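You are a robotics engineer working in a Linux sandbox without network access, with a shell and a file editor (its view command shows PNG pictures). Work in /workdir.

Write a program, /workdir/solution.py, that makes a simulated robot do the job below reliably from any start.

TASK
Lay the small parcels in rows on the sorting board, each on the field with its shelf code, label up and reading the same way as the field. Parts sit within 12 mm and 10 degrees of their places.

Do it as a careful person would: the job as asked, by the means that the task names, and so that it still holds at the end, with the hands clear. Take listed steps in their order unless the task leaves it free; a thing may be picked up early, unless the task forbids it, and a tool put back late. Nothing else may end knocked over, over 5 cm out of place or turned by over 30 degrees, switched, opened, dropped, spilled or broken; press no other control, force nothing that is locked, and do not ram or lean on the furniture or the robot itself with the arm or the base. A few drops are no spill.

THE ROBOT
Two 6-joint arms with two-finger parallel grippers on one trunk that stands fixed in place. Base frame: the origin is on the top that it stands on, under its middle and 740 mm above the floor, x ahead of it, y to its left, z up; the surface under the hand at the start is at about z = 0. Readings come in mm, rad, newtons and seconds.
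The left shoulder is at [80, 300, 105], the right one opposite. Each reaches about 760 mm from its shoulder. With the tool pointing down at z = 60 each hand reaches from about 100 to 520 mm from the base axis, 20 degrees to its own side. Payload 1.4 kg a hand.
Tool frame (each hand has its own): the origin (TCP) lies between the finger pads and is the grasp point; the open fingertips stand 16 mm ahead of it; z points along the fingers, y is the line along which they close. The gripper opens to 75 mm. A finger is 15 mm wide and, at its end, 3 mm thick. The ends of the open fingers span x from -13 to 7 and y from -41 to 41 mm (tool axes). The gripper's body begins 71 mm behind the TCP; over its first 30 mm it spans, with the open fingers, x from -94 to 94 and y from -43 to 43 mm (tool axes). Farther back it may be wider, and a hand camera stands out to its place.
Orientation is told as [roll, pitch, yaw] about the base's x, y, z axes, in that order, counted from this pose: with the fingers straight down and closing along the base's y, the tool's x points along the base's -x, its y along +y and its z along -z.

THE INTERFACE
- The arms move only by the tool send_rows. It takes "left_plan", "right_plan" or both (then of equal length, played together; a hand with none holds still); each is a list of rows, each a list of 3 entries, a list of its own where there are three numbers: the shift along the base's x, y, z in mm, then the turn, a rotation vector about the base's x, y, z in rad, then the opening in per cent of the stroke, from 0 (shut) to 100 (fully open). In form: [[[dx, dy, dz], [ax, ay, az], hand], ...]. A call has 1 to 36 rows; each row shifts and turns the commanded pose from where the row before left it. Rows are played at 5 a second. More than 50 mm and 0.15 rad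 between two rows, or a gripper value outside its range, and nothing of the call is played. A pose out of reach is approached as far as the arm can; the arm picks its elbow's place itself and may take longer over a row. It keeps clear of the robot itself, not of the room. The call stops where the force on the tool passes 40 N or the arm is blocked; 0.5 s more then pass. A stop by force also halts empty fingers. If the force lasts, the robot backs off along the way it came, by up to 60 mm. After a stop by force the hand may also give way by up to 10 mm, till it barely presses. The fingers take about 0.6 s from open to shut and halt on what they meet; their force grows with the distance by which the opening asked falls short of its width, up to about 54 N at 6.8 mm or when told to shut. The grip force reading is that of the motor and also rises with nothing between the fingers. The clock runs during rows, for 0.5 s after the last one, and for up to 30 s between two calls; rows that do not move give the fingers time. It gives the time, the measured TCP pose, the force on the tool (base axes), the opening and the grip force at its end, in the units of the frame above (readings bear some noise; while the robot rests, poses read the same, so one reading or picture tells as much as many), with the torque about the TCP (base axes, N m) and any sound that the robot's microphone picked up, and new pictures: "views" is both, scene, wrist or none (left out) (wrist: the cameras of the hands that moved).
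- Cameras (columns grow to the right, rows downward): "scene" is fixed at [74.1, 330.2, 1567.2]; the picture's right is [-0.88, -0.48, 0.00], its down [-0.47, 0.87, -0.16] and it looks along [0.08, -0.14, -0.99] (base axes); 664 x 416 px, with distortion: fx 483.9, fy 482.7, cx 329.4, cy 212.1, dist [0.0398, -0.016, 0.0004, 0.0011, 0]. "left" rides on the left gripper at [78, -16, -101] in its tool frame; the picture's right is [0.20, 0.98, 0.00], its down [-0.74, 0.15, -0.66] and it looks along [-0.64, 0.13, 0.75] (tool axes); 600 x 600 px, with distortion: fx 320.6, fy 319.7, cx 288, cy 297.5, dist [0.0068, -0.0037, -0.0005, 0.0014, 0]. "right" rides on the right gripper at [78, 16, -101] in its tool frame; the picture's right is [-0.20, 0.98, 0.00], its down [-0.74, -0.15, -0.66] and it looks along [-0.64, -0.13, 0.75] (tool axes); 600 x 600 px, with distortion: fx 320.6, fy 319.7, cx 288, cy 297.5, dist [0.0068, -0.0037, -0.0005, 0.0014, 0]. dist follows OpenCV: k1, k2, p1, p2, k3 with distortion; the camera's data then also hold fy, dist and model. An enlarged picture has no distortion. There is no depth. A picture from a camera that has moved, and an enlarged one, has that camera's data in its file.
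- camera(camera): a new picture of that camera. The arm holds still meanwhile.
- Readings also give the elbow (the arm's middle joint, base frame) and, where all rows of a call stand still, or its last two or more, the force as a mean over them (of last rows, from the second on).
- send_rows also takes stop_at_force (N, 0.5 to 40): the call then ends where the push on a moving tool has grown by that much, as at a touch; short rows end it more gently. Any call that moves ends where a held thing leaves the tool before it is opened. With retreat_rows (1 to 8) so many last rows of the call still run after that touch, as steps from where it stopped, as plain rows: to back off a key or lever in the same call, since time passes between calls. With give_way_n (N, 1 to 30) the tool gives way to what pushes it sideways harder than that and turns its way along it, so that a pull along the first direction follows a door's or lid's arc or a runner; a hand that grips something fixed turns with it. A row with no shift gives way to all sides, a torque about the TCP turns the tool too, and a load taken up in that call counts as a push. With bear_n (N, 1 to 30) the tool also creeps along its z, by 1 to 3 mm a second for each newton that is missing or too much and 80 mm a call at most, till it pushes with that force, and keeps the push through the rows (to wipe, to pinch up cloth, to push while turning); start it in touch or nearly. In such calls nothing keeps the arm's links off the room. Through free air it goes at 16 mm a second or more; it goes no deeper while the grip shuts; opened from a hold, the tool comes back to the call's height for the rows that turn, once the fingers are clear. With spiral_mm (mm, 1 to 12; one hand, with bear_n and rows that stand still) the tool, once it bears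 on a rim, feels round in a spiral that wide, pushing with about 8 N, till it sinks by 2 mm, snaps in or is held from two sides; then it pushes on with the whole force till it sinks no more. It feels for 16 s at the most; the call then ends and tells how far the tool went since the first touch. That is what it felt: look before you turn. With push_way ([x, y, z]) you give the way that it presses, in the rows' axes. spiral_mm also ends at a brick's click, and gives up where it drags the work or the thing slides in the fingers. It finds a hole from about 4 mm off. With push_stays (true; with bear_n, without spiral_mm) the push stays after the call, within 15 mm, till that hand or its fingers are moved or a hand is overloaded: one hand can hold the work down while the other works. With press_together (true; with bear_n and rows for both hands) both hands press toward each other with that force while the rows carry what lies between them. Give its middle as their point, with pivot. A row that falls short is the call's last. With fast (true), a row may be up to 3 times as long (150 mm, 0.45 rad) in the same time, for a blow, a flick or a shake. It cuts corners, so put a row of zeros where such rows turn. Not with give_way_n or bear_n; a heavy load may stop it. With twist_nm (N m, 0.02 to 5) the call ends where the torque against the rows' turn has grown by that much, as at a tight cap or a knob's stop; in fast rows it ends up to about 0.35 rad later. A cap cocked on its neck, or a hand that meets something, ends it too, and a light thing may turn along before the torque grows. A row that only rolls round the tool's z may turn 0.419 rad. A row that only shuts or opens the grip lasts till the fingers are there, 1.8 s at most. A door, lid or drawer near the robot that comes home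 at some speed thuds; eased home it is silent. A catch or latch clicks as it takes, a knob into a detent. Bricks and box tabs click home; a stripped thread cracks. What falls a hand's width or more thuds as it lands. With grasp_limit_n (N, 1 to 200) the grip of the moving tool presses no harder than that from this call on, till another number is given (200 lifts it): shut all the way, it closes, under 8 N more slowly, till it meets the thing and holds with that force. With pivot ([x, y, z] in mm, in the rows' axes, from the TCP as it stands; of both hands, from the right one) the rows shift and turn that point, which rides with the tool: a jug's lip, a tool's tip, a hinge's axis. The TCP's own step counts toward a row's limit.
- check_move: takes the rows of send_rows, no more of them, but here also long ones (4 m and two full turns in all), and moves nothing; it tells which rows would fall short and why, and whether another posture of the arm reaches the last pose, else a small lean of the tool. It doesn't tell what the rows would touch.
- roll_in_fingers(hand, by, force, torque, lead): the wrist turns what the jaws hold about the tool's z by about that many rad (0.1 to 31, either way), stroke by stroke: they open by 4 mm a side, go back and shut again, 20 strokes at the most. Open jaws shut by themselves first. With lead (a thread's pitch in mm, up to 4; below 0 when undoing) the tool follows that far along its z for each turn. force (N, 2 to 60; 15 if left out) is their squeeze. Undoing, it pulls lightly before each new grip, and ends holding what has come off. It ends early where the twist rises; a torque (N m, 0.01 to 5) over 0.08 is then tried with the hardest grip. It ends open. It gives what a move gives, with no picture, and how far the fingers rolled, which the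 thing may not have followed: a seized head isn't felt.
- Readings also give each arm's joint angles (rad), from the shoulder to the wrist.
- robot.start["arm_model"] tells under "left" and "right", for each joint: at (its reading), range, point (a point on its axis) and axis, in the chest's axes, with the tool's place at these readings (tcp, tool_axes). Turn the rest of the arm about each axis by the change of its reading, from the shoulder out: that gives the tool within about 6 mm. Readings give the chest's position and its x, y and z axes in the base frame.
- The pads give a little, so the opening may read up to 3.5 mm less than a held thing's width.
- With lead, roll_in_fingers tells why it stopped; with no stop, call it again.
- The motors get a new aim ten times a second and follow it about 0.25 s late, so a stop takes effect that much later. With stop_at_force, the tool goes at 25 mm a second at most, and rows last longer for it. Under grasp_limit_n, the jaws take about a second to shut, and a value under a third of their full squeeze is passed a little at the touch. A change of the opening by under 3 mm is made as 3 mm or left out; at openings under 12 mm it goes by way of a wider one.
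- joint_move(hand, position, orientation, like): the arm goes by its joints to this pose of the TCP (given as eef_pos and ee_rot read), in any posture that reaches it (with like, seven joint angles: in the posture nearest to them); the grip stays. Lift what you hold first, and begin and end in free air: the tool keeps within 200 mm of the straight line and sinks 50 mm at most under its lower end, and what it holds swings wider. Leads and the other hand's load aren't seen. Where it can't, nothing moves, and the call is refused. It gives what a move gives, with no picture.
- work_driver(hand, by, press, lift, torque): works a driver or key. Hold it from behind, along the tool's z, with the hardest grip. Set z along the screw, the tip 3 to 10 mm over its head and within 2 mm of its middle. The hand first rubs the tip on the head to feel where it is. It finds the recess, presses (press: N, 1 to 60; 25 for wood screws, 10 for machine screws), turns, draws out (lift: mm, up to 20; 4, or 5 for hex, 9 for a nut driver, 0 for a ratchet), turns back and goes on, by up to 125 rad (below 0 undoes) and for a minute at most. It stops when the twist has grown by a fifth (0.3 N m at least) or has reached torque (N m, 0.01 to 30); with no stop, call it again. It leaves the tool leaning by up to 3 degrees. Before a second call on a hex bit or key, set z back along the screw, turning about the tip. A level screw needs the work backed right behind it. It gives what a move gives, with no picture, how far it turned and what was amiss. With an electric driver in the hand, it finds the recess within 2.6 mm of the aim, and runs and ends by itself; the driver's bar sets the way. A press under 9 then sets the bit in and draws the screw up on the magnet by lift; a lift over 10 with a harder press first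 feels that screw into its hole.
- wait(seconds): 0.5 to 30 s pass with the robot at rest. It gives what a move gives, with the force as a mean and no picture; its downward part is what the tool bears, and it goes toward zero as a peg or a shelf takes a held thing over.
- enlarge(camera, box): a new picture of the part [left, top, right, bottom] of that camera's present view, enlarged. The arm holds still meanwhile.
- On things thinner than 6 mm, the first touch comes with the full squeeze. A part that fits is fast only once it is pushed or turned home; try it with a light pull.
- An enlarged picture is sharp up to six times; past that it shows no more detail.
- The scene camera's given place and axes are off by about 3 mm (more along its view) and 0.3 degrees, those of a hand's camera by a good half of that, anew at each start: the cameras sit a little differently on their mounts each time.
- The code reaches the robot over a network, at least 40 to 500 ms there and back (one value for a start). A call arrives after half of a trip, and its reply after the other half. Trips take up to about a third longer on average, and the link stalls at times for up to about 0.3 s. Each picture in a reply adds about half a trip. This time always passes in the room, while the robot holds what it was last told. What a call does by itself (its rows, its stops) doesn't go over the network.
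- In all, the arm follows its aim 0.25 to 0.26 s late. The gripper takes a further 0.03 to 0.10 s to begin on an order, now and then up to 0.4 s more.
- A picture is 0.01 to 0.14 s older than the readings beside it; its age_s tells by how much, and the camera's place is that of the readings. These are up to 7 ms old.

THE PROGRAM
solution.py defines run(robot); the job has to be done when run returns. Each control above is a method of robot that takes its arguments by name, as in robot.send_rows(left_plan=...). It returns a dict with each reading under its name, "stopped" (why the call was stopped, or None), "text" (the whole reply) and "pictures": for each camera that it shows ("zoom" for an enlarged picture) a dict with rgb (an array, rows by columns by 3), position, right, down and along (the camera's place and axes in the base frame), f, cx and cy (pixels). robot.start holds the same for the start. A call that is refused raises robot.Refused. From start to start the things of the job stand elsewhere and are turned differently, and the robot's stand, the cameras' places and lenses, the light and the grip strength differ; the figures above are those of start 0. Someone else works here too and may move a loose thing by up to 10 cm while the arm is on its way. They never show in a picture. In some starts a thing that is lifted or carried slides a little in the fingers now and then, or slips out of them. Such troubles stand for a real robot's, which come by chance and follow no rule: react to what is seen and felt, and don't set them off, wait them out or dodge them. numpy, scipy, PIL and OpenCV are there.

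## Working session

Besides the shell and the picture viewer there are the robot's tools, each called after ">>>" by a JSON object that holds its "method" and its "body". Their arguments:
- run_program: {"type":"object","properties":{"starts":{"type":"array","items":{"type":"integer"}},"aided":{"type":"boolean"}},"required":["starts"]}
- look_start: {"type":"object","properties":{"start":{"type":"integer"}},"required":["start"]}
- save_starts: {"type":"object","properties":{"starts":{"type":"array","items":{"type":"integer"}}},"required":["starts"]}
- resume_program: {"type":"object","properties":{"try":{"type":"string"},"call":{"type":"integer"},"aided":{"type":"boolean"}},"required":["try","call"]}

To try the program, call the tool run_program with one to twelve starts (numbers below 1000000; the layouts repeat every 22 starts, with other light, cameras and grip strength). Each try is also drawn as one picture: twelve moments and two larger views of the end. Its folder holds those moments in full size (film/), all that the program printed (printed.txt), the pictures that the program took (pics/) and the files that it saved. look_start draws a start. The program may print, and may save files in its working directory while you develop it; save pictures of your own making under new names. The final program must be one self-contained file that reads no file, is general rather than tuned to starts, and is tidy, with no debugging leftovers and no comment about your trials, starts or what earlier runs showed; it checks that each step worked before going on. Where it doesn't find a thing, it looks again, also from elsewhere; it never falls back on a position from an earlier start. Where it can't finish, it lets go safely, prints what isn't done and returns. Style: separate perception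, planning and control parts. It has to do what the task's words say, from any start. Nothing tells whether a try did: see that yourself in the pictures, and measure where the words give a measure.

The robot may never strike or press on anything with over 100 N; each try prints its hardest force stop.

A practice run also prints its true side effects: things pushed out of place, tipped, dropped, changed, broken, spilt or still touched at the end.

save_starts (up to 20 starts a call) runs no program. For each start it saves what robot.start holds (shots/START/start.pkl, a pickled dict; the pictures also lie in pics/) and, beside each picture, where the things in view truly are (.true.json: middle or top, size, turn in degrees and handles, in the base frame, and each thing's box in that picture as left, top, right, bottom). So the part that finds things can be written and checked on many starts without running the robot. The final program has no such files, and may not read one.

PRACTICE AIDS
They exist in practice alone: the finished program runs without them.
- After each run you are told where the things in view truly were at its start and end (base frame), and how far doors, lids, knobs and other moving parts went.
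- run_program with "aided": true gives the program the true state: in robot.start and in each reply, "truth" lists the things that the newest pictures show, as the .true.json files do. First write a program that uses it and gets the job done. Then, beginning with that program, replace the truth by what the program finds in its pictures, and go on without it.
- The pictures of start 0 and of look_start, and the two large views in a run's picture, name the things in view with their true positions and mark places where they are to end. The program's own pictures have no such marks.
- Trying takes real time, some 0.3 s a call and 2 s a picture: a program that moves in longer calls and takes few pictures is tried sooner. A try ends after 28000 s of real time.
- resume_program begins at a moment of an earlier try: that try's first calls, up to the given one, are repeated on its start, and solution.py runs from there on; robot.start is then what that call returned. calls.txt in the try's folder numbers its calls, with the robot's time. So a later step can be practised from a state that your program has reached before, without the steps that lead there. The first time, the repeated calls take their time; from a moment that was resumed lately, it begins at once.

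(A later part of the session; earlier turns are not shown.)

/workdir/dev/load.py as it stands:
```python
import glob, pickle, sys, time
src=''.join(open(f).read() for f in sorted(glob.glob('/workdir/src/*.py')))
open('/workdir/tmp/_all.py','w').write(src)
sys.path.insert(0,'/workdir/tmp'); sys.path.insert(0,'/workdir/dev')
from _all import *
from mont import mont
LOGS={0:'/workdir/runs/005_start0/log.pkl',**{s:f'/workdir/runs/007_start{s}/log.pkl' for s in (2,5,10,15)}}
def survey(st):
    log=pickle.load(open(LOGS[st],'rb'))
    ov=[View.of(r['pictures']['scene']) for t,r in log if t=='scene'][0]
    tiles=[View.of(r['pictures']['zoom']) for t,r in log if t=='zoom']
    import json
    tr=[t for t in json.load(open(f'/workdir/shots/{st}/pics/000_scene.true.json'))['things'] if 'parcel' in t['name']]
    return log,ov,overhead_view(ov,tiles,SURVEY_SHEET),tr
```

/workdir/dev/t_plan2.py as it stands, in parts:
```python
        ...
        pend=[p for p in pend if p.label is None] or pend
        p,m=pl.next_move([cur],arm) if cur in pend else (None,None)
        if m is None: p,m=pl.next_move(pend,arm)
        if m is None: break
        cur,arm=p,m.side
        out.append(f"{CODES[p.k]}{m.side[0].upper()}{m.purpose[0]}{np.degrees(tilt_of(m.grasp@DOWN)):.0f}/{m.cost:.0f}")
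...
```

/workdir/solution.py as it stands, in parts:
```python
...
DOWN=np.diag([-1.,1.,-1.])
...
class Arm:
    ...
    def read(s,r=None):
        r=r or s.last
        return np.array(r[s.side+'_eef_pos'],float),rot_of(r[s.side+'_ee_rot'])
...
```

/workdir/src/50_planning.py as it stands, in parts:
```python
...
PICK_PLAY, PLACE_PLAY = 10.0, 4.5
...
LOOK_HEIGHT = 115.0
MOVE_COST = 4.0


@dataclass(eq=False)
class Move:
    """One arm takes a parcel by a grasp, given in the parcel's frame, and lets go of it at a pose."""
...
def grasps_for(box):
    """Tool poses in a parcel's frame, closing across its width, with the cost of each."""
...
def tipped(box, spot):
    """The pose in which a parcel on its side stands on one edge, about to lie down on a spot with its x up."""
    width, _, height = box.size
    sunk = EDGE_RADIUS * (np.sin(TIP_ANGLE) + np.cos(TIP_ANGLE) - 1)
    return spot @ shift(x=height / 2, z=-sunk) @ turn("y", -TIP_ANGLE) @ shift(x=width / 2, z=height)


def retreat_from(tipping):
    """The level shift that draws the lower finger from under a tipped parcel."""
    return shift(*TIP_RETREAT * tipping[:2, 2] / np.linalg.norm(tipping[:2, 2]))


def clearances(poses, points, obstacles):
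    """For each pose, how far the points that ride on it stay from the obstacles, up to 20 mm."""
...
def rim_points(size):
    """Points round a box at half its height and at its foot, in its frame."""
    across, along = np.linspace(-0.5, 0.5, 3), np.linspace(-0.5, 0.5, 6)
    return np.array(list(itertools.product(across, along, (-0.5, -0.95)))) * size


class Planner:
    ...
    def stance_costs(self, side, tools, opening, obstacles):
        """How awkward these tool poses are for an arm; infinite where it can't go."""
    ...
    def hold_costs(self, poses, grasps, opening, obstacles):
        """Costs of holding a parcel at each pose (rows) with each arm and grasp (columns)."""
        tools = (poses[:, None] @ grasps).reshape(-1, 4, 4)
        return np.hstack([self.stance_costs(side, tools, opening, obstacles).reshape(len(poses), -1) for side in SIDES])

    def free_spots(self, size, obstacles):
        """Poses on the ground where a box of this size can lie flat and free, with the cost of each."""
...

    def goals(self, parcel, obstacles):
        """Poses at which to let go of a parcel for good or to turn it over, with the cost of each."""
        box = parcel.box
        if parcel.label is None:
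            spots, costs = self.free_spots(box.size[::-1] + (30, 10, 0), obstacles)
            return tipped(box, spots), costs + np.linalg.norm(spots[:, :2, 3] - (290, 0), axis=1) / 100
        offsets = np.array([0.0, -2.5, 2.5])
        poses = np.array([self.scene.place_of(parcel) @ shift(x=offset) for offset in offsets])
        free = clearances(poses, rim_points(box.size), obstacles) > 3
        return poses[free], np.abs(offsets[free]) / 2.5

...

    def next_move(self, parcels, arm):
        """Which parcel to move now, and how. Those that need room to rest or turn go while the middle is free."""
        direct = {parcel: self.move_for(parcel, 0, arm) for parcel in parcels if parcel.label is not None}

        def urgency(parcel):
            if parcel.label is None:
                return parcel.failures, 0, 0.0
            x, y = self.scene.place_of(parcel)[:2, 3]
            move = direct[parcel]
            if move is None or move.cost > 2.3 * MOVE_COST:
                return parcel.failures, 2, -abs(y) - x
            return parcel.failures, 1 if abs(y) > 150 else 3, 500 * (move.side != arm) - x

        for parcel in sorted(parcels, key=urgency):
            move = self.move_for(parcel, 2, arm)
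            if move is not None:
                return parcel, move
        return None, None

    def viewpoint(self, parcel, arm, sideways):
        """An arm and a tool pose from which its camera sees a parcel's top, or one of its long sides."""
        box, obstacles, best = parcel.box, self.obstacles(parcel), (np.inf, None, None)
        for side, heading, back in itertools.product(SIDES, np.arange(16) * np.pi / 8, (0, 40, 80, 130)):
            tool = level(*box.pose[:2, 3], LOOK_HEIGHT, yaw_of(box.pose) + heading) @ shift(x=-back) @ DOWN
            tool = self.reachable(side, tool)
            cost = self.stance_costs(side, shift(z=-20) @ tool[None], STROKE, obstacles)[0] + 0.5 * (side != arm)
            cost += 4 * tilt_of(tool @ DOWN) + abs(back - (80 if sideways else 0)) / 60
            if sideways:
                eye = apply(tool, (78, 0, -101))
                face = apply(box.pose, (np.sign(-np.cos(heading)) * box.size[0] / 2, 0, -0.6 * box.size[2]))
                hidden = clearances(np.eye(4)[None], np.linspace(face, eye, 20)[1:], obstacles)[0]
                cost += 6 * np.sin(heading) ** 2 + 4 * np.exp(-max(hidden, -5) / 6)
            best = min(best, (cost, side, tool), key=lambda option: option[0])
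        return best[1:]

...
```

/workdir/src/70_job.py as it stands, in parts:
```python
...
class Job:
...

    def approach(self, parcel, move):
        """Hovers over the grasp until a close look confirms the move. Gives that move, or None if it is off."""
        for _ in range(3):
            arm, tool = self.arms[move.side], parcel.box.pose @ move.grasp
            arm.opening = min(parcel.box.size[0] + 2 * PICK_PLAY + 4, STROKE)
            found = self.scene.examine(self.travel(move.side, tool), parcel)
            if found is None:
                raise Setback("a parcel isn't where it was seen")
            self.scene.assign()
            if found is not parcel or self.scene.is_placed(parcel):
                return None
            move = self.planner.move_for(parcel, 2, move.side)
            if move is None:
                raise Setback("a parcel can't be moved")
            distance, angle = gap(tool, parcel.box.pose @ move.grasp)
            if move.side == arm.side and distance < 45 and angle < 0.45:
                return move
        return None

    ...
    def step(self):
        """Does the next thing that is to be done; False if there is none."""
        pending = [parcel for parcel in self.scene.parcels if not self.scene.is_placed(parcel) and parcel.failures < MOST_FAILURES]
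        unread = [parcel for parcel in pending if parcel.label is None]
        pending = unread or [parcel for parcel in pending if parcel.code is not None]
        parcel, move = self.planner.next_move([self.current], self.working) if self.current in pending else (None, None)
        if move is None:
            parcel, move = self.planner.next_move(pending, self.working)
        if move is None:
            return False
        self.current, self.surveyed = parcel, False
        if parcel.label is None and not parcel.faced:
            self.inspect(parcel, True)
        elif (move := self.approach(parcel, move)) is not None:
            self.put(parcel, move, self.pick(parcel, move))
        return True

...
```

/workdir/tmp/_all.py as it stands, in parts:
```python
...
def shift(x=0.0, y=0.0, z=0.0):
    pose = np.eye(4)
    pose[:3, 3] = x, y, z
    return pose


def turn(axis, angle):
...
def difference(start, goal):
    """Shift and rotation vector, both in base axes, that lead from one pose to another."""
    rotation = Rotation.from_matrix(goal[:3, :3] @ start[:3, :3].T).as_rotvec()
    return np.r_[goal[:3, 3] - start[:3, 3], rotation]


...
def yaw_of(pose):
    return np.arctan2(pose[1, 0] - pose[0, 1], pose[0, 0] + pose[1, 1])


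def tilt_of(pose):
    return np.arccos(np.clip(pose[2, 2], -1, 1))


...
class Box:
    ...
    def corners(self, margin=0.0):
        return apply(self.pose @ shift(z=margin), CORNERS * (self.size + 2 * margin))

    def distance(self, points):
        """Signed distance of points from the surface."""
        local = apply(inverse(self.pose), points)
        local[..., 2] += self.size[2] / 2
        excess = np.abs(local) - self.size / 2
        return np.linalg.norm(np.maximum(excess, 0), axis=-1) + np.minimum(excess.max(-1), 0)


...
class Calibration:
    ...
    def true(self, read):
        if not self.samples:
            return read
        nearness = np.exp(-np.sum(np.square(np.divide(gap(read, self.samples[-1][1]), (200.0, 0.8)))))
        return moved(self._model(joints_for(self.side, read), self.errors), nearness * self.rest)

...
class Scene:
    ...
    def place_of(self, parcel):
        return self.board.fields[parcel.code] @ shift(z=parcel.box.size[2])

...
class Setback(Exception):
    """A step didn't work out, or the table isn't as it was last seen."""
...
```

```bash
cd /workdir; cat > dev/ed.py <<'E'
def sub(path, old, new, count=1):
    path='/workdir/src/'+path
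    s=open(path).read(); assert old in s,(path,old[:70]); open(path,'w').write(s.replace(old,new,count))
def between(path, a, b, new):
    path='/workdir/src/'+path
    s=open(path).read(); i=s.index(a); j=s.index(b,i) if b else len(s); open(path,'w').write(s[:i]+new+s[j:])
E
python3 - <<'E'
import sys; sys.path.insert(0,'dev')
from ed import *
p='50_planning.py'
between(p,'    def goals(self, parcel, obstacles):','    def next_move','''    def goals(self, parcel, obstacles, purpose):
        """Poses at which to let go of a parcel for this purpose, with the cost of each."""
        box = parcel.box
        if purpose == "place":
            offsets = np.array([0.0, -2.5, 2.5])
            poses = np.array([self.scene.place_of(parcel) @ shift(x=offset) for offset in offsets])
            free = clearances(poses, rim_points(box.size), obstacles) > 3
            return poses[free], np.abs(offsets[free]) / 2.5
        if purpose == "tip":
            spots, costs = self.free_spots(box.size[::-1] + (30, 10, 0), obstacles)
            poses = tipped(box, spots)
        else:
            spots, costs = self.free_spots(box.size, obstacles + [Box(shift(z=50) @ self.scene.board.plate.pose,
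                                                                     self.scene.board.plate.size + (0, 0, 50))])
            poses = spots @ shift(z=box.size[2])
        return poses, costs + np.linalg.norm(spots[:, :2, 3] - (290, 0), axis=1) / 100

    def move_for(self, parcel, purpose, rests, arm):
        """The first move of the best way to place, tip or clear away a parcel with up to so many rests, or None."""
        box, obstacles = parcel.box, self.obstacles(parcel)
        grasps, grasp_costs = grasps_for(box)
        goals, goal_costs = self.goals(parcel, obstacles, purpose)
        if not len(goals):
            return None
        wide, narrow = box.size[0] + 2 * PICK_PLAY, box.size[0] + 2 * PLACE_PLAY
        taking = np.tile(grasp_costs, 2) + MOVE_COST
        ending = self.hold_costs(goals, grasps, narrow, obstacles) + goal_costs[:, None]
        if purpose == "tip":
            ending += self.hold_costs(np.array([retreat_from(goal) @ goal for goal in goals]), grasps, narrow, obstacles)
        leans = np.array([shift(z=20 * abs(lean) - 12) @ turn("y", lean) @ shift(z=12) for lean in LEANS])
        leaning = self.hold_costs(box.pose @ leans, grasps, wide - 4, obstacles) + 30 * np.abs(LEANS)[:, None]
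        first = taking + leaning.min(0) + np.repeat([0.4 * (side != arm) for side in SIDES], len(grasps))
        options = [(first + ending, goals, purpose)]
        if rests and options[0][0].min() > 2.3 * MOVE_COST:
            spots, spot_costs = self.free_spots(box.size, obstacles)
            spots = spots @ shift(z=box.size[2])
            resting, onward = self.hold_costs(spots, grasps, wide, obstacles), ending.min(0)
            for _ in range(rests if len(spots) else 0):
                by_spot = resting + ((resting + taking + onward).min(1) + spot_costs)[:, None]
                options.append((first + by_spot, spots, "rest"))
                onward = by_spot.min(0)
        costs, poses, purpose = min(options, key=lambda option: option[0].min())
        row, column = np.unravel_index(costs.argmin(), costs.shape)
        if np.isinf(costs[row, column]):
            return None
        grasp = leans[leaning[:, column].argmin()] @ grasps[column % len(grasps)]
        return Move(SIDES[column // len(grasps)], grasp, poses[row], purpose, costs[row, column])

''')
between(p,'    def next_move','    def viewpoint','''    def next_move(self, parcels, arm):
        """Which parcel to move now, why, and how. Those that need room to rest or turn go while the middle is free."""
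        def urgency(parcel):
            if parcel.label is None:
                return parcel.failures, 0, 0.0
            x, y = self.scene.place_of(parcel)[:2, 3]
            move = self.move_for(parcel, "place", 0, arm)
            if move is None or move.cost > 2.3 * MOVE_COST:
                return parcel.failures, 2, -abs(y) - x
            return parcel.failures, 1 if abs(y) > 150 else 3, 500 * (move.side != arm) - x

        for parcel in sorted(parcels, key=urgency):
            aim = "tip" if parcel.label is None else "place"
            if move := self.move_for(parcel, aim, 2, arm):
                return parcel, aim, move
        return None

    def clearing_move(self, parcels, arm):
        """A move that takes a parcel off the board when those on it block each other's fields."""
        for parcel in parcels:
            if self.scene.board.plate.distance(parcel.box.corners()).min() < 5:
                if move := self.move_for(parcel, "clear", 2, arm):
                    return parcel, "clear", move
        return None

''')
sub(p,'MOVE_COST = 4.0\n','MOVE_COST = 4.0\n# Sideways leans of a grasp, for the edge of the reach; the parcel follows the fingers as they shut.\nLEANS = np.array([0.0, 0.12, -0.12, 0.24, -0.24, 0.35, -0.35])\n')
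sub(p,'''        return np.hstack([self.stance_costs(side, tools, opening, obstacles).reshape(len(poses), -1) for side in SIDES])''','''        return np.hstack([self.stance_costs(side, tools, opening, obstacles).reshape(len(poses), len(grasps)) for side in SIDES])''')
p='70_job.py'
sub(p,'def approach(self, parcel, move):','def approach(self, parcel, aim, move):')
sub(p,'move = self.planner.move_for(parcel, 2, move.side)','move = self.planner.move_for(parcel, aim, 2, move.side)')
between(p,'        parcel, move = self.planner.next_move([self.current]','        self.current, self.surveyed','''        choice = (self.planner.next_move([parcel for parcel in pending if parcel is self.current], self.working)
                  or self.planner.next_move(pending, self.working) or self.planner.clearing_move(pending, self.working))
        if choice is None:
            return False
        parcel, aim, move = choice
''')
sub(p,'self.approach(parcel, move))','self.approach(parcel, aim, move))')
s=open('dev/t_plan2.py').read()
s=s.replace('''        p,m=pl.next_move([cur],arm) if cur in pend else (None,None)
        if m is None: p,m=pl.next_move(pend,arm)
        if m is None: break
''','''        c=pl.next_move([p for p in pend if p is cur],arm) or pl.next_move(pend,arm) or pl.clearing_move(pend,arm)
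        if c is None: break
        p,aim,m=c
''')
open('dev/t_plan2.py','w').write(s)
E
python3 dev/t_plan2.py 3 19 11 13
cat > dev/debug.py <<'E'


# ---------------- development logging (not part of the final program) ----------------
import pickle as _pickle, time as _time, traceback as _traceback
_T0 = _time.time()
_out = open("trace.txt", "w")
_state = dict(call=0, reply=None, truth={})
_SIZES = dict(zip([f"{a}-{b}" for a in (8, 11) for b in range(1, 7)], [(52,108,50),(50,104,42),(46,88,54),(54,100,36),(48,110,46),(52,92,40),(48,98,33),(54,106,45),(46,102,38),(50,86,48),(52,96,31),(47,94,43)]))
def _log(*a):
    print(f"[{_state['call']}]", *a, file=_out, flush=True)
def _p(pose):
    return f"({pose[0,3]:.1f},{pose[1,3]:.1f},{pose[2,3]:.1f} y{np.degrees(yaw_of(pose)):.1f} t{np.degrees(min(tilt_of(pose),tilt_of(pose@DOWN))):.1f})"
def _d(a, b):
    d = difference(a, b)
    return f"{d[:3].round(1)} {np.degrees(d[3:]).round(1)}"
def _true_near(pose):
    ts = list(_state["truth"].items())
    if not ts: return ""
    k, t = min(ts, key=lambda kt: np.linalg.norm(np.array(kt[1]["centre"][:2]) - pose[:2, 3]))
    return f"true {k} {t['centre']} y{t['yaw']} t{t['tilt']}"
class _Recorder:
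    def __init__(self, robot):
        self._robot, self.start, self.Refused = robot, robot.start, robot.Refused
        self._file = open("replies.pkl", "wb")
        self._keep("start", {}, robot.start)
    def _keep(self, name, kw, reply):
        slim = dict(reply)
        slim["pictures"] = {c: {k: (cv2.imencode(".png", v)[1].tobytes() if k == "rgb" else v) for k, v in p.items()} for c, p in (reply.get("pictures") or {}).items()}
        _pickle.dump((name, kw, slim), self._file); self._file.flush()
        for t in reply.get("truth") or []:
            if "parcel" in t["name"]:
                k = min(_SIZES, key=lambda k: np.abs(np.array(_SIZES[k]) - t["size"]).sum())
                _state["truth"][k] = t
        _state["reply"] = reply
    def __getattr__(self, name):
        def call(**kw):
            _state["call"] += 1
            reply = getattr(self._robot, name)(**kw)
            self._keep(name, kw, reply)
            if name == "send_rows":
                sides = [s for s in SIDES if f"{s}_plan" in kw]
                _log("   rows", sides[0][0], len(kw[sides[0] + "_plan"]), f"t={reply['time_s']}", "F", reply[sides[0] + "_wrist_force"], "w", reply[sides[0] + "_gripper_width"], reply[sides[0] + "_grip_force"], reply["stopped"] or "", {k: v for k, v in reply.items() if "sound" in k or "heard" in k} or "")
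            return reply
        return call
def _wrap(cls, name, after=None, before=None):
    old = getattr(cls, name)
    def new(self, *a, **k):
        if before: before(self, *a, **k)
        r = old(self, *a, **k)
        if after: after(r, self, *a, **k)
        return r
    setattr(cls, name, new)
_wrap(Pattern, "fit", lambda r, s, v, u, pose, spread, sc: (s.pitch > 1 or v.eye[2] < 600) and _log("     fit", "ground" if s.pitch > 1 else "label", f"ag {r.agreement:.2f} area {r.area / (100 if s.pitch > 1 else s.area):.2f}", _d(pose, r.pose)))
_wrap(Ground, "locate", lambda r, s, *a: r is None and _log("   NOT LOCATED"))
_wrap(Calibration, "learn", None, lambda s, read, true: _log("   located", s.side[0], _p(true), "miss", _d(s.true(read), true)))
_wrap(Arm, "follow", lambda r, s, poses, *a, **k: poses and _log("   ->", _p(poses[-1]), "err", _d(poses[-1], s.tool)))
_wrap(Scene, "survey", lambda r, s, v: [_log("survey", len(s.parcels))] + [_log("   ", p.code, _p(p.box.pose), p.box.size.round(1), "" if p.eye is None else "guess", _true_near(p.box.pose)) for p in s.parcels])
_wrap(Scene, "examine", lambda r, s, v, p: _log("  examine", p.code, "->", r and (_p(r.box.pose), r.box.size.round(1).tolist(), r.label is not None and sorted([(round(x), k) for k, x in r.readings[-1].items()])[::-1][:2]), _true_near(p.box.pose)))
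_wrap(Outline, "fit", lambda r, s, g, *a: s.view.eye[2] < 600 and _log("     outline", _d(g.pose, r[0].pose), r[0].size.round(1), f"support {r[1]:.2f}"))
_old_share = print_share
def print_share(*a):
    r = _old_share(*a); _log("  print share", r); return r
_wrap(Job, "approach", None, lambda s, p, aim, m: _log("MOVE", p.code, aim, m.side, m.purpose, "from", _p(p.box.pose), "to", _p(m.goal), "grasp", _p(m.grasp), f"cost {m.cost:.1f}", f"real {_time.time() - _T0:.0f}"))
_wrap(Job, "pick", lambda r, s, p, m: _log("  held", _p(r.pose), r.size.round(1), m.purpose, "to", _p(m.goal)))
_old_init = Setback.__init__
def _init(self, *a):
    _old_init(self, *a); _log("SETBACK", *a)
Setback.__init__ = _init
_run = run
def run(robot):
    try:
        _run(_Recorder(robot))
    except BaseException:
        _log(_traceback.format_exc()); raise
    _log("END real %.0f" % (_time.time() - _T0))
E
cat > dev/build.sh <<'E'
#!/bin/bash
cd /workdir
if [ "$1" = final ]; then cat src/*.py > solution.py; else cat src/*.py dev/debug.py > solution.py; fi
python3 -c "import ast;ast.parse(open('solution.py').read())" && wc -l solution.py
E
chmod +x dev/build.sh; dev/build.sh; df -h /workdir | tail -1
```

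```text
3 yc 155.5 12 moves 22 left [] t 13 8-4Rt0/5 11-2Lt0/6 11-6Rr0/9 11-6Lp0/5 11-5Lr10/9 11-5Lp0/4 8-6Rr0/9 8-6Lp0/4 11-4Lr0/9 11-4Lp0/4 8-5Lr0/10 8-5Lp0/4 8-2Rp20/9 8-1Lp0/6 8-4Lc10/7 11-2Lr0/9 11-2Lp0/4 8-4Lp10/5 11-3Rr0/9 11-3Lp0/5 11-1Lp10/5 8-3Lp0/4
19 yc 129.0 12 moves 19 left [] t 7 8-4Rt0/5 11-2Lt0/6 11-4Lp10/6 11-5Lp0/5 8-5Lp0/4 11-6Rr0/9 11-6Lp0/5 8-6Rr0/9 8-6Lp0/5 8-1Lp0/4 8-2Rp0/5 8-4Rc0/6 11-2Rp0/6 8-4Rp0/5 11-3Rr0/9 11-3Lp0/5 8-3Lr20/10 8-3Rp0/5 11-1Lp10/5
11 yc -177.5 12 moves 17 left [] t 9 8-4Rt10/6 11-2Rt0/6 11-2Rp0/5 8-1Rp20/6 8-2Rp10/5 8-3Rp30/6 11-1Lr0/9 11-1Rp0/5 11-3Rp14/12 11-4Rp10/8 8-6Rp0/5 8-4Lp10/6 11-5Lr0/9 11-5Rp0/5 11-6Rr0/9 11-6Rp10/4 8-5Lp0/5
13 yc -170.0 12 moves 17 left [] t 7 8-4Rt0/6 11-2Lt10/6 11-2Rp10/5 11-1Rp10/5 11-3Rp10/5 8-2Rp0/4 8-1Lr0/9 8-1Rp0/5 8-3Lr0/9 8-3Rp0/5 11-4Rp0/4 8-6Rp0/4 8-4Lp10/6 11-5Lr0/9 11-5Rp0/5 11-6Rp7/9 8-5Lp0/5
1829 solution.py
/dev/vda        252G  1.7G   80G   3% /
```

>>> {"method": "run_program", "body": {"starts": [0], "aided": true}}

```text
start 0: the program ran to its end; ended at 837 s after 360 calls; force stops 0; side effects: none; picture: runs/008_start0/film.png
truly, at the start (base frame, mm): small parcel middle [418.0, 399.0, 25.0], turned -62.0 degrees; small parcel middle [217.0, -368.0, 21.0], turned 7.0 degrees; small parcel middle [426.0, 589.0, 27.0], turned 100.0 degrees; small parcel middle [352.0, -149.0, 27.0], turned -180.0 degrees; small parcel middle [395.0, 488.0, 23.0], turned -87.0 degrees; small parcel middle [436.0, -230.0, 20.0], turned 88.0 degrees; small parcel middle [174.0, 495.0, 17.0], turned -82.0 degrees; small parcel middle [261.0, 386.0, 27.0], turned 0.0 degrees; small parcel middle [356.0, -363.0, 19.0], turned 129.0 degrees; small parcel middle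 [118.0, -107.0, 24.0], turned -69.0 degrees; small parcel middle [216.0, 611.0, 16.0], turned -144.0 degrees; small parcel middle [202.0, -235.0, 22.0], turned -116.0 degrees
truly, at the end (base frame, mm): small parcel middle [235.0, -47.0, 30.0], turned 90.0 degrees; small parcel middle [235.0, 23.0, 26.0], turned 90.0 degrees; small parcel middle [237.0, 95.0, 32.0], turned 90.0 degrees; small parcel middle [235.0, 166.0, 23.0], turned 89.0 degrees; small parcel middle [237.0, 238.0, 28.0], turned 90.0 degrees; small parcel middle [236.0, 309.0, 25.0], turned 90.0 degrees; small parcel middle [377.0, -49.0, 22.0], turned 90.0 degrees; small parcel middle [375.0, 21.0, 28.0], turned 92.0 degrees; small parcel middle [376.0, 95.0, 24.0], turned 90.0 degrees; small parcel middle [378.0, 165.0, 29.0], turned 90.0 degrees; small parcel middle [376.0, 238.0, 21.0], turned 90.0 degrees; small parcel middle [379.0, 311.0, 27.0], turned 90.0 degrees
Looking again: the fingers didn't close on the parcel.
Looking again: the left arm was stopped on its way: stopped in row 4 (left hand): the held thing left the tool; the commanded pose is now the measured one.
Looking again: a parcel isn't where it was seen.
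Looking again: the fingers can't get down beside a parcel.
Every parcel lies on its field.
```

View /workdir/runs/008_start0/film.png

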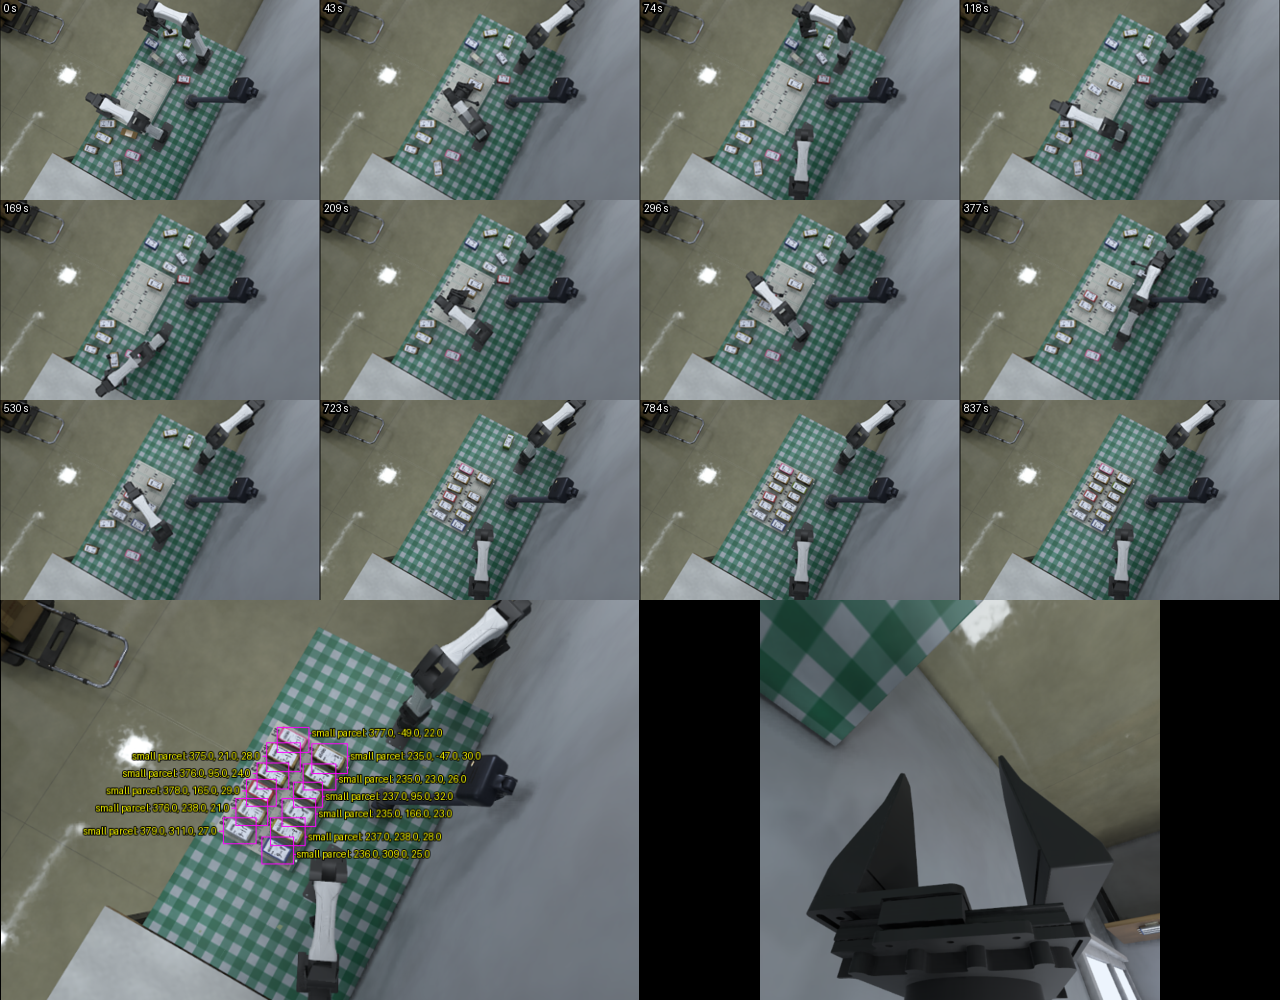

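```bash
cd /workdir; wc runs/008_start0/trace.txt; tail -1 runs/008_start0/trace.txt; head -150 runs/008_start0/trace.txt | cut -c1-200
```

```text
  912 12566 73517 runs/008_start0/trace.txt
[360] END real 1057
[1]    rows l 20 t=4.6 F [-0.4, 2.8, 2.4] w 74.9 0.0  
[12] survey 12
[12]     11-5 (218.8,606.5,42.0 y-143.7 t0.0) [51.8 96.5 42. ] guess true 11-5 [216.0, 611.0, 16.0] y-144.0 t0
[12]     11-3 (358.9,-363.2,42.0 y128.7 t0.0) [ 44.3 104.1  42. ] guess true 11-3 [356.0, -363.0, 19.0] y129.0 t0
[12]     8-5 (399.1,485.8,42.0 y-87.0 t0.0) [ 46.9 115.   42. ] guess true 8-5 [395.0, 488.0, 23.0] y-87.0 t0
[12]     8-6 (438.6,-232.0,42.0 y88.2 t0.0) [52.2 92.6 42. ] guess true 8-6 [436.0, -230.0, 20.0] y88.0 t0
[12]     8-3 (432.5,588.4,42.0 y99.8 t0.0) [44.8 87.6 42. ] guess true 8-3 [426.0, 589.0, 27.0] y100.0 t0
[12]     11-4 (121.7,-110.7,42.0 y-69.1 t0.0) [49.6 84.7 42. ] guess true 11-4 [118.0, -107.0, 24.0] y-69.0 t0
[12]     8-1 (422.9,396.9,42.0 y-62.0 t0.0) [ 52.6 112.7  42. ] guess true 8-1 [418.0, 399.0, 25.0] y-62.0 t0
[12]     8-2 (219.9,-369.7,42.0 y6.9 t0.0) [ 49.7 107.1  42. ] guess true 8-2 [217.0, -368.0, 21.0] y7.0 t0
[12]     11-1 (176.3,491.8,42.0 y-82.1 t0.0) [46.7 98.8 42. ] guess true 11-1 [174.0, 495.0, 17.0] y-82.0 t0
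[12]     11-6 (205.4,-237.6,42.0 y-116.0 t0.0) [46.7 95.8 42. ] guess true 11-6 [202.0, -235.0, 22.0] y-116.0 t0
[12]     None (263.9,384.0,47.3 y100.8 t0.0) [ 49.1 110.1  47.3]  true 11-2 [261.0, 386.0, 27.0] y0.0 t90
[12]     None (354.6,-152.9,50.1 y77.6 t0.0) [ 35.8 100.9  50.1]  true 8-4 [352.0, -149.0, 27.0] y-180.0 t90
[13]    rows l 18 t=18.0 F [1.4, 1.6, 1.4] w 74.9 0.0  
[13]    -> (278.9,305.4,115.0 y0.0 t0.0) err [-0.3  0.4  1.3] [-0.3  0.1  0.6]
[13]      fit ground ag 0.94 area 424.33 [-4.  10.8  0.9] [ 2.  -1.1 -1.9]
[13]    located l (286.1,299.8,116.2 y25.2 t2.6) miss [ 7.5 -6.  -0.1] [-2.   1.1  1.9]
[13]      outline [-0.   2.2  1.6] [0.  0.  0.2] [ 51.8 110.3  48.9] support 0.77
[13]   examine None -> ('(263.9,386.2,48.9 y101.0 t0.0)', [51.8, 110.3, 48.9], False) true 11-2 [261.0, 386.0, 27.0] y0.0 t90
[13]   print share 0.12546775258639664
[13] MOVE None tip left tip from (263.9,386.2,48.9 y-79.0 t0.0) to (275.0,5.1,48.3 y-90.0 t60.2) grasp (0.0,0.0,-13.0 y0.0 t0.0) cost 4.5 real 29
[14]    rows l 17 t=23.2 F [-1.1, -1.9, -0.7] w 74.9 0.0  
[14]    -> (263.9,386.2,114.0 y0.0 t0.0) err [-1.3 -1.8 -1.1] [-0.4  0.1 -0.1]
[14]      fit ground ag 0.94 area 500.31 [-0.3  1.3 -1.5] [0.4 0.8 0.3]
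[14]    located l (261.2,384.0,114.1 y-105.4 t1.1) miss [-1.4 -0.4  1.2] [-0.4 -0.8 -0.3]
[14]      outline [ 2.9 -1.8  0.1] [0.  0.  0.4] [ 49.4 112.6  49. ] support 0.93
[14]   examine None -> ('(266.8,384.5,49.0 y-78.6 t0.0)', [49.4, 112.6, 49.0], False) true 11-2 [261.0, 386.0, 27.0] y0.0 t90
[15]    rows l 4 t=25.6 F [0.7, 0.4, 0.5] w 69.1 0.0  
[15]    -> (266.8,384.5,76.0 y0.0 t0.0) err [2.  1.4 2.4] [ 0.2 -0.7 -0.1]
[16]    rows l 9 t=28.1 F [0.6, 0.4, 1.3] w 69.1 0.1  
[16]    -> (266.8,384.5,36.0 y0.0 t0.0) err [ 0.6 -0.8 -0.4] [ 0.2  0.1 -0. ]
[17]    rows l 1 t=29.9 F [0.1, 0.2, 1.3] w 44.6 26.2  
[17]   held (0.2,0.0,-14.9 y-90.0 t0.2) [ 46.1 112.6  49. ] tip to (275.0,5.7,47.3 y-90.0 t60.2)
[18]    rows l 16 t=33.8 F [0.5, -0.5, 0.3] w 44.6 26.2  
[18]    -> (275.1,-7.2,121.1 y179.6 t60.2) err [ 1.5  1.7 -2.3] [ 0.8 -0.4  0.3]
[18]      fit ground ag 0.88 area 189.41 [-2.5 -8.2  4.9] [ 0.1  1.1 -0.1]
[18]      fit ground ag 0.88 area 189.43 [-4.   3.8  4.9] [ 0.1  1.1 -0.1]
[18]    NOT LOCATED
[19]    rows l 5 t=35.9 F [0.0, -0.3, 0.4] w 44.6 26.4  
[19]    -> (275.1,-7.2,78.9 y179.6 t60.2) err [-0.2 -0.9 -0.3] [ 0.   0.2 -0.1]
[20]    rows l 9 t=38.3 F [0.6, 0.0, 2.0] w 44.6 26.6  
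[20]    -> (275.1,-7.2,38.9 y179.6 t60.2) err [-1.  -1.6  5. ] [-0.7  0.3 -0.3]
[21]    rows l 2 t=39.3 F [0.1, 0.2, 3.6] w 44.6 26.3  
[21]    -> (275.1,-7.2,38.9 y179.6 t60.2) err [-0.9 -1.7  4.6] [-1.1  0.3 -0.5]
[22]    rows l 1 t=40.3 F [0.9, 0.2, 2.7] w 57.6 0.1  
[23]    rows l 8 t=42.5 F [0.4, -1.3, 0.7] w 57.2 0.1  
[23]    -> (275.0,41.0,42.1 y179.5 t60.9) err [ 1.8 -2.1 -0.9] [-0.8 -1.1 -0.2]
[24]    rows l 35 t=50.3 F [-0.6, 2.7, -0.9] w 57.6 0.0  
[24]    -> (275.0,-0.8,115.0 y0.0 t0.0) err [-3.2  6.1 -5.5] [-1.4 -0.5  1.6]
[24]      fit ground ag 0.88 area 500.87 [-2.4 -6.6  3. ] [-0.5 -1.1 -0.1]
[24]    located l (276.2,11.1,106.1 y-87.8 t1.1) miss [ 4.4  5.8 -3.4] [0.5 1.1 0.1]
[24]   examine None -> ('(276.7,13.4,50.5 y94.3 t0.0)', [53.5, 107.9, 47.5], [(43, '11-2'), (35, '11-1')]) true 11-2 [271.0, 15.0, 28.0] y94.0 t0
[25]    rows l 2 t=52.7 F [-1.0, 2.4, -1.2] w 57.6 0.2  
[25]    -> (276.2,11.1,114.5 y-87.5 t1.1) err [ 0.  -0.6 -0.3] [-0.  -0.  -0.1]
[26]    rows l 36 t=60.5 F [2.4, 1.2, -0.2] w 57.6 0.0  
[27]    rows l 23 t=65.7 F [-0.5, 1.0, 1.2] w 57.6 0.1  
[28]    rows r 36 t=73.5 F [-3.4, -0.8, -2.1] w 74.9 0.1  
[29]    rows r 9 t=75.9 F [-0.1, -1.0, 1.1] w 74.9 0.1  
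[29]    -> (337.5,-231.0,115.0 y0.0 t0.0) err [-0.4 -0.1  3.1] [ 0.4 -0.3 -0.6]
[29]      fit ground ag 0.90 area 580.50 [ 4.1 11.4  2.2] [ 2.4 -4.1  2.1]
[29]    located r (340.3,-237.3,118.2 y-21.8 t4.4) miss [ 3.2 -6.2  0.1] [-2.4  4.1 -2.1]
[29]      outline [ 1.2  2.3 -0.2] [0.  0.  0.4] [ 34.8 100.8  49.9] support 0.70
[29]   examine None -> ('(355.8,-150.6,49.9 y78.0 t0.0)', [34.8, 100.8, 49.9], False) true 8-4 [352.0, -149.0, 27.0] y-180.0 t90
[29]   print share 0.0
[29] MOVE None tip right tip from (355.8,-150.6,49.9 y78.0 t0.0) to (380.0,95.3,41.5 y90.0 t60.2) grasp (0.0,0.0,-13.0 y0.0 t0.0) cost 6.1 real 98
[30]    rows r 16 t=80.8 F [-1.0, -0.9, -1.2] w 59.0 0.1  
[30]    -> (355.8,-150.6,114.0 y0.0 t0.0) err [-1.4 -1.7 -0.9] [0.1 0.3 0.7]
[30]      fit ground ag 0.92 area 542.07 [-0.7  2.4 -0.5] [ 0.2  0.3 -0.2]
[30]    located r (354.5,-154.2,113.4 y144.1 t0.2) miss [ 0.1 -1.9  0.3] [-0.2 -0.3  0.2]
[30]      outline [ 0.7 -0.9  0.2] [ 0.  0. -0.] [ 36.8 101.1  50.1] support 0.80
[30]   examine None -> ('(356.5,-151.5,50.1 y78.0 t0.0)', [36.8, 101.1, 50.1], False) true 8-4 [352.0, -149.0, 27.0] y-180.0 t90
[31]    rows r 4 t=83.2 F [0.7, 0.4, 1.5] w 56.2 0.1  
[31]    -> (356.5,-151.5,77.1 y0.0 t0.0) err [2.1 2.  2.8] [ 0.1 -0.6 -0.1]
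[32]    rows r 9 t=85.7 F [0.1, -0.5, 1.2] w 56.2 0.1  
[32]    -> (356.5,-151.5,37.1 y0.0 t0.0) err [ 0.6  1.5 -1.5] [ 0.1  0.2 -0.2]
[33]    rows r 1 t=87.5 F [-0.3, 1.0, 0.6] w 35.6 27.2  
[33]   held (-0.5,0.0,-16.3 y90.0 t0.3) [ 37.1 101.1  50.1] tip to (380.0,95.7,42.4 y90.0 t60.2)
[34]    rows r 16 t=91.3 F [1.0, -0.2, 1.2] w 35.6 26.1  
[34]    -> (379.5,109.9,121.1 y-179.5 t60.2) err [ 2.4 -2.3 -0.6] [-0.8 -0.3 -0.5]
[34]      fit ground ag 0.91 area 275.00 [5.3 6.6 0.1] [ 0.5 -1.3 -1. ]
[34]    located r (379.4,101.9,120.6 y-177.2 t58.9) miss [-2.5 -5.6  0.1] [-0.5  1.3  1. ]
[35]    rows r 5 t=93.3 F [0.6, -0.1, -0.3] w 35.6 26.4  
[35]    -> (379.5,109.9,73.3 y-179.5 t60.2) err [-2.   0.6 -0.7] [0.2 0.3 0.1]
[36]    rows r 9 t=95.7 F [0.7, -0.3, 1.8] w 35.6 26.5  
[36]    -> (379.5,109.9,33.3 y-179.5 t60.2) err [0.6 2.1 5.9] [ 0.9 -0.2  0.6]
[37]    rows r 3 t=96.9 F [1.0, 0.1, 2.3] w 35.6 26.8  
[37]    -> (379.5,109.9,33.3 y-179.5 t60.2) err [0.4 2.1 5.5] [ 0.8 -0.1  0.5]
[38]    rows r 1 t=97.7 F [1.0, 0.9, 2.1] w 49.3 0.1  
[39]    rows r 8 t=99.9 F [1.9, 2.8, -0.2] w 49.3 0.0  
[39]    -> (379.4,61.7,35.6 y-178.8 t60.8) err [1.2 4.3 0.4] [ 0.4 -0.8 -0.4]
[40]    rows r 7 t=102.0 F [0.1, 0.3, -1.1] w 49.7 0.0  
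[40]    -> (380.6,66.1,141.3 y179.4 t61.2) err [ -2.3  -6.1 -12.6] [-1.7  1.9 -0.2]
[41]    rows r 36 t=109.8 F [-0.9, -2.0, 1.6] w 49.7 0.0  
[42]    rows l 36 t=117.7 F [-2.9, 0.5, -2.3] w 57.6 0.1  
[43]    rows l 15 t=121.3 F [-1.5, 2.3, -1.6] w 57.6 0.0  
[43]    -> (380.0,104.9,115.0 y0.0 t0.0) err [-0.1 -0.4  0.3] [0.1 0.3 0.7]
[43]      fit ground ag 0.85 area 594.32 [-0.3  0.3 -1.6] [ 0.4  0.6 -0. ]
[43]    located l (379.0,105.0,116.9 y34.5 t0.4) miss [-0.9  0.5  1.6] [-0.4 -0.6  0. ]
[43]      outline [-2.2  7.1  0.2] [ 0.   0.  -2.9] [52.5 96.2 37.1] support 0.61
[43]   examine None -> ('(377.8,112.1,40.1 y87.1 t0.0)', [52.5, 96.2, 37.1], False) true 8-4 [375.0, 111.0, 23.0] y85.0 t0
[44]    rows l 11 t=126.8 F [2.3, -2.0, -0.3] w 57.6 0.0  
[44]    -> (381.9,192.0,115.0 y0.0 t0.0) err [ 1.8 -1.5  0.2] [-0.1 -0.  -1.1]
[44]      fit ground ag 0.89 area 598.07 [-0.2  1.9 -0.1] [-0.   0.2  0.2]
[44]    located l (383.6,188.5,115.4 y88.8 t0.3) miss [-0.1 -1.9  0.1] [ 0.  -0.2 -0.2]
[44]      outline [-2.6  8.5  2.4] [ 0.   0.  -3.4] [59.1 93.5 39.6] support 0.62
[44]   examine None -> ('(375.2,120.5,42.6 y83.7 t0.0)', [59.1, 93.5, 39.6], False) true 8-4 [375.0, 111.0, 23.0] y85.0 t0
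[44]   print share 0.010258997645475951
[44] MOVE None clear left clear from (375.2,120.5,42.6 y-96.3 t0.0) to (240.0,-140.0,39.6 y-90.0 t0.0) grasp (0.0,0.0,-13.0 y90.0 t10.0) cost 6.4 real 159
[45]    rows l 16 t=133.1 F [0.6, 1.1, 0.1] w 74.5 0.1  
[45]    -> (375.2,120.5,115.0 y-6.3 t10.0) err [-1.7  2.2  0.7] [0.  0.2 0.6]
[45]      fit ground ag 0.88 area 574.42 [ 1.1 -2.7 -0.2] [ 0.1  0.6 -0. ]
[45]    located l (371.2,125.5,115.7 y-5.8 t10.3) miss [-2.2  2.8  0. ] [-0.1 -0.6  0. ]
[45]      outline [-3.9 -6.1 -0.5] [0.  0.  1.9] [55.9 93.2 39. ] support 0.61
[45]   examine None -> ('(371.3,114.4,42.0 y-94.4 t0.0)', [55.9, 93.2, 39.0], False) true 8-4 [375.0, 111.0, 23.0] y85.0 t0
[46]    rows l 5 t=135.3 F [1.0, 0.2, 1.9] w 74.5 0.0  
[46]    -> (371.3,114.4,69.0 y-4.4 t10.0) err [ 1.3 -1.1  2.3] [-0.2 -0.2  0.1]
[47]    rows l 9 t=137.8 F [0.1, -0.2, 0.7] w 74.5 0.0  
[47]    -> (371.3,114.4,29.0 y-4.4 t10.0) err [ 0.5 -0.9 -0. ] [-0.1 -0.   0.2]
[48]    rows l 1 t=139.6 F [-0.8, 2.0, 1.3] w 53.6 26.5  
[48]   held (-1.9,0.0,-13.9 y-90.0 t9.9) [55.1 93.2 39. ] clear to (240.0,-140.0,39.0 y-90.0 t0.0)
[49]    rows l 12 t=142.6 F [0.8, -2.4, 0.8] w 53.6 26.1  
[49]    -> (240.5,-140.0,106.0 y-35.9 t12.0) err [-1.3  1.5 -2. ] [ 0.5  0.4 -0.4]
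[49]      fit ground ag 0.91 area 259.11 [-0.  -3.5  3.6] [-0.2  0.4  0.2]
[49]    located l (238.5,-135.4,100.3 y-29.8 t11.8) miss [-0.7  3.2 -3.6] [ 0.2 -0.4 -0.2]
[50]    rows l 4 t=144.3 F [0.1, 1.5, -0.2] w 53.6 26.4  
[50]    -> (240.5,-140.0,64.0 y-0.0 t9.9) err [ 0.1 -0.8  2.8] [-0.6 -0.3  0.2]
[51]    rows l 9 t=146.8 F [2.4, -6.4, 2.8] w 53.6 26.0  
[51]    -> (240.5,-140.0,24.0 y-0.0 t9.9) err [-0.4  0.1 -0.9] [0.6 0.2 0.2]
[52]    rows l 1 t=147.8 F [0.0, -3.1, 1.1] w 64.4 0.1  
[53]    rows l 7 t=149.8 F [0.4, -0.5, -1.1] w 64.4 0.2  
[53]    -> (240.1,-139.8,118.5 y-43.9 t12.9) err [ 0.2 -0.6 -4.7] [ 0.1 -0.1 -0.1]
[53]      fit ground ag 0.91 area 507.06 [-0.3 -0.1  0.4] [-0.1  0.3 -0.1]
[53]    located l (240.1,-140.6,113.3 y-41.1 t13.1) miss [-0.2 -0.2 -0.4] [ 0.1 -0.3  0.1]
[53]      outline [ 3.9 -1.3  2.3] [-0.6 -0.2 -0.2] [53.6 95.8 39.5] support 0.83
[53]   examine None -> ('(243.5,-141.4,39.5 y-90.0 t0.0)', [53.6, 95.8, 39.5], False) true 8-4 [241.0, -139.0, 18.0] y90.0 t0
[54]    rows l 2 t=152.9 F [-2.3, 2.7, -0.7] w 64.4 0.1  
[54]    -> (240.1,-140.6,118.3 y-41.1 t13.1) err [0.4 0.6 5.1] [-0.6 -0.3  0. ]
[55]    rows l 36 t=160.7 F [0.8, -2.8, -3.3] w 64.4 0.1  
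[66] survey 12
[66]     11-5 (218.8,606.5,42.0 y-143.7 t0.0) [51.8 96.5 42. ] guess true 11-5 [216.0, 611.0, 16.0] y-144.0 t0
[66]     11-3 (358.9,-363.2,42.0 y128.7 t0.0) [ 44.3 104.1  42. ] guess true 11-3 [356.0, -363.0, 19.0] y129.0 t0
[66]     8-5 (399.1,485.8,42.0 y-87.0 t0.0) [ 46.9 115.   42. ] guess true 8-5 [395.0, 488.0, 23.0] y-87.0 t0
[66]     8-6 (438.6,-232.0,42.0 y88.2 t0.0) [52.2 92.6 42. ] guess true 8-6 [436.0, -230.0, 20.0] y88.0 t0
[66]     8-3 (432.5,588.4,42.0 y99.8 t0.0) [44.8 87.6 42. ] guess true 8-3 [426.0, 589.0, 27.0] y100.0 t0
[66]     11-4 (121.7,-110.7,42.0 y-69.1 t0.0) [49.6 84.7 42. ] guess true 11-4 [118.0, -107.0, 24.0] y-69.0 t0
[66]     8-1 (422.9,396.9,42.0 y-62.1 t0.0) [ 52.6 112.7  42. ] guess true 8-1 [418.0, 399.0, 25.0] y-62.0 t0
[66]     8-2 (219.9,-369.7,42.0 y6.9 t0.0) [ 49.7 107.1  42. ] guess true 8-2 [217.0, -368.0, 21.0] y7.0 t0
[66]     11-1 (176.3,491.8,42.0 y-82.1 t0.0) [46.7 98.8 42. ] guess true 11-1 [174.0, 495.0, 17.0] y-82.0 t0
[66]     11-6 (205.4,-237.6,42.0 y-116.0 t0.0) [46.7 95.8 42. ] guess true 11-6 [202.0, -235.0, 22.0] y-116.0 t0
```

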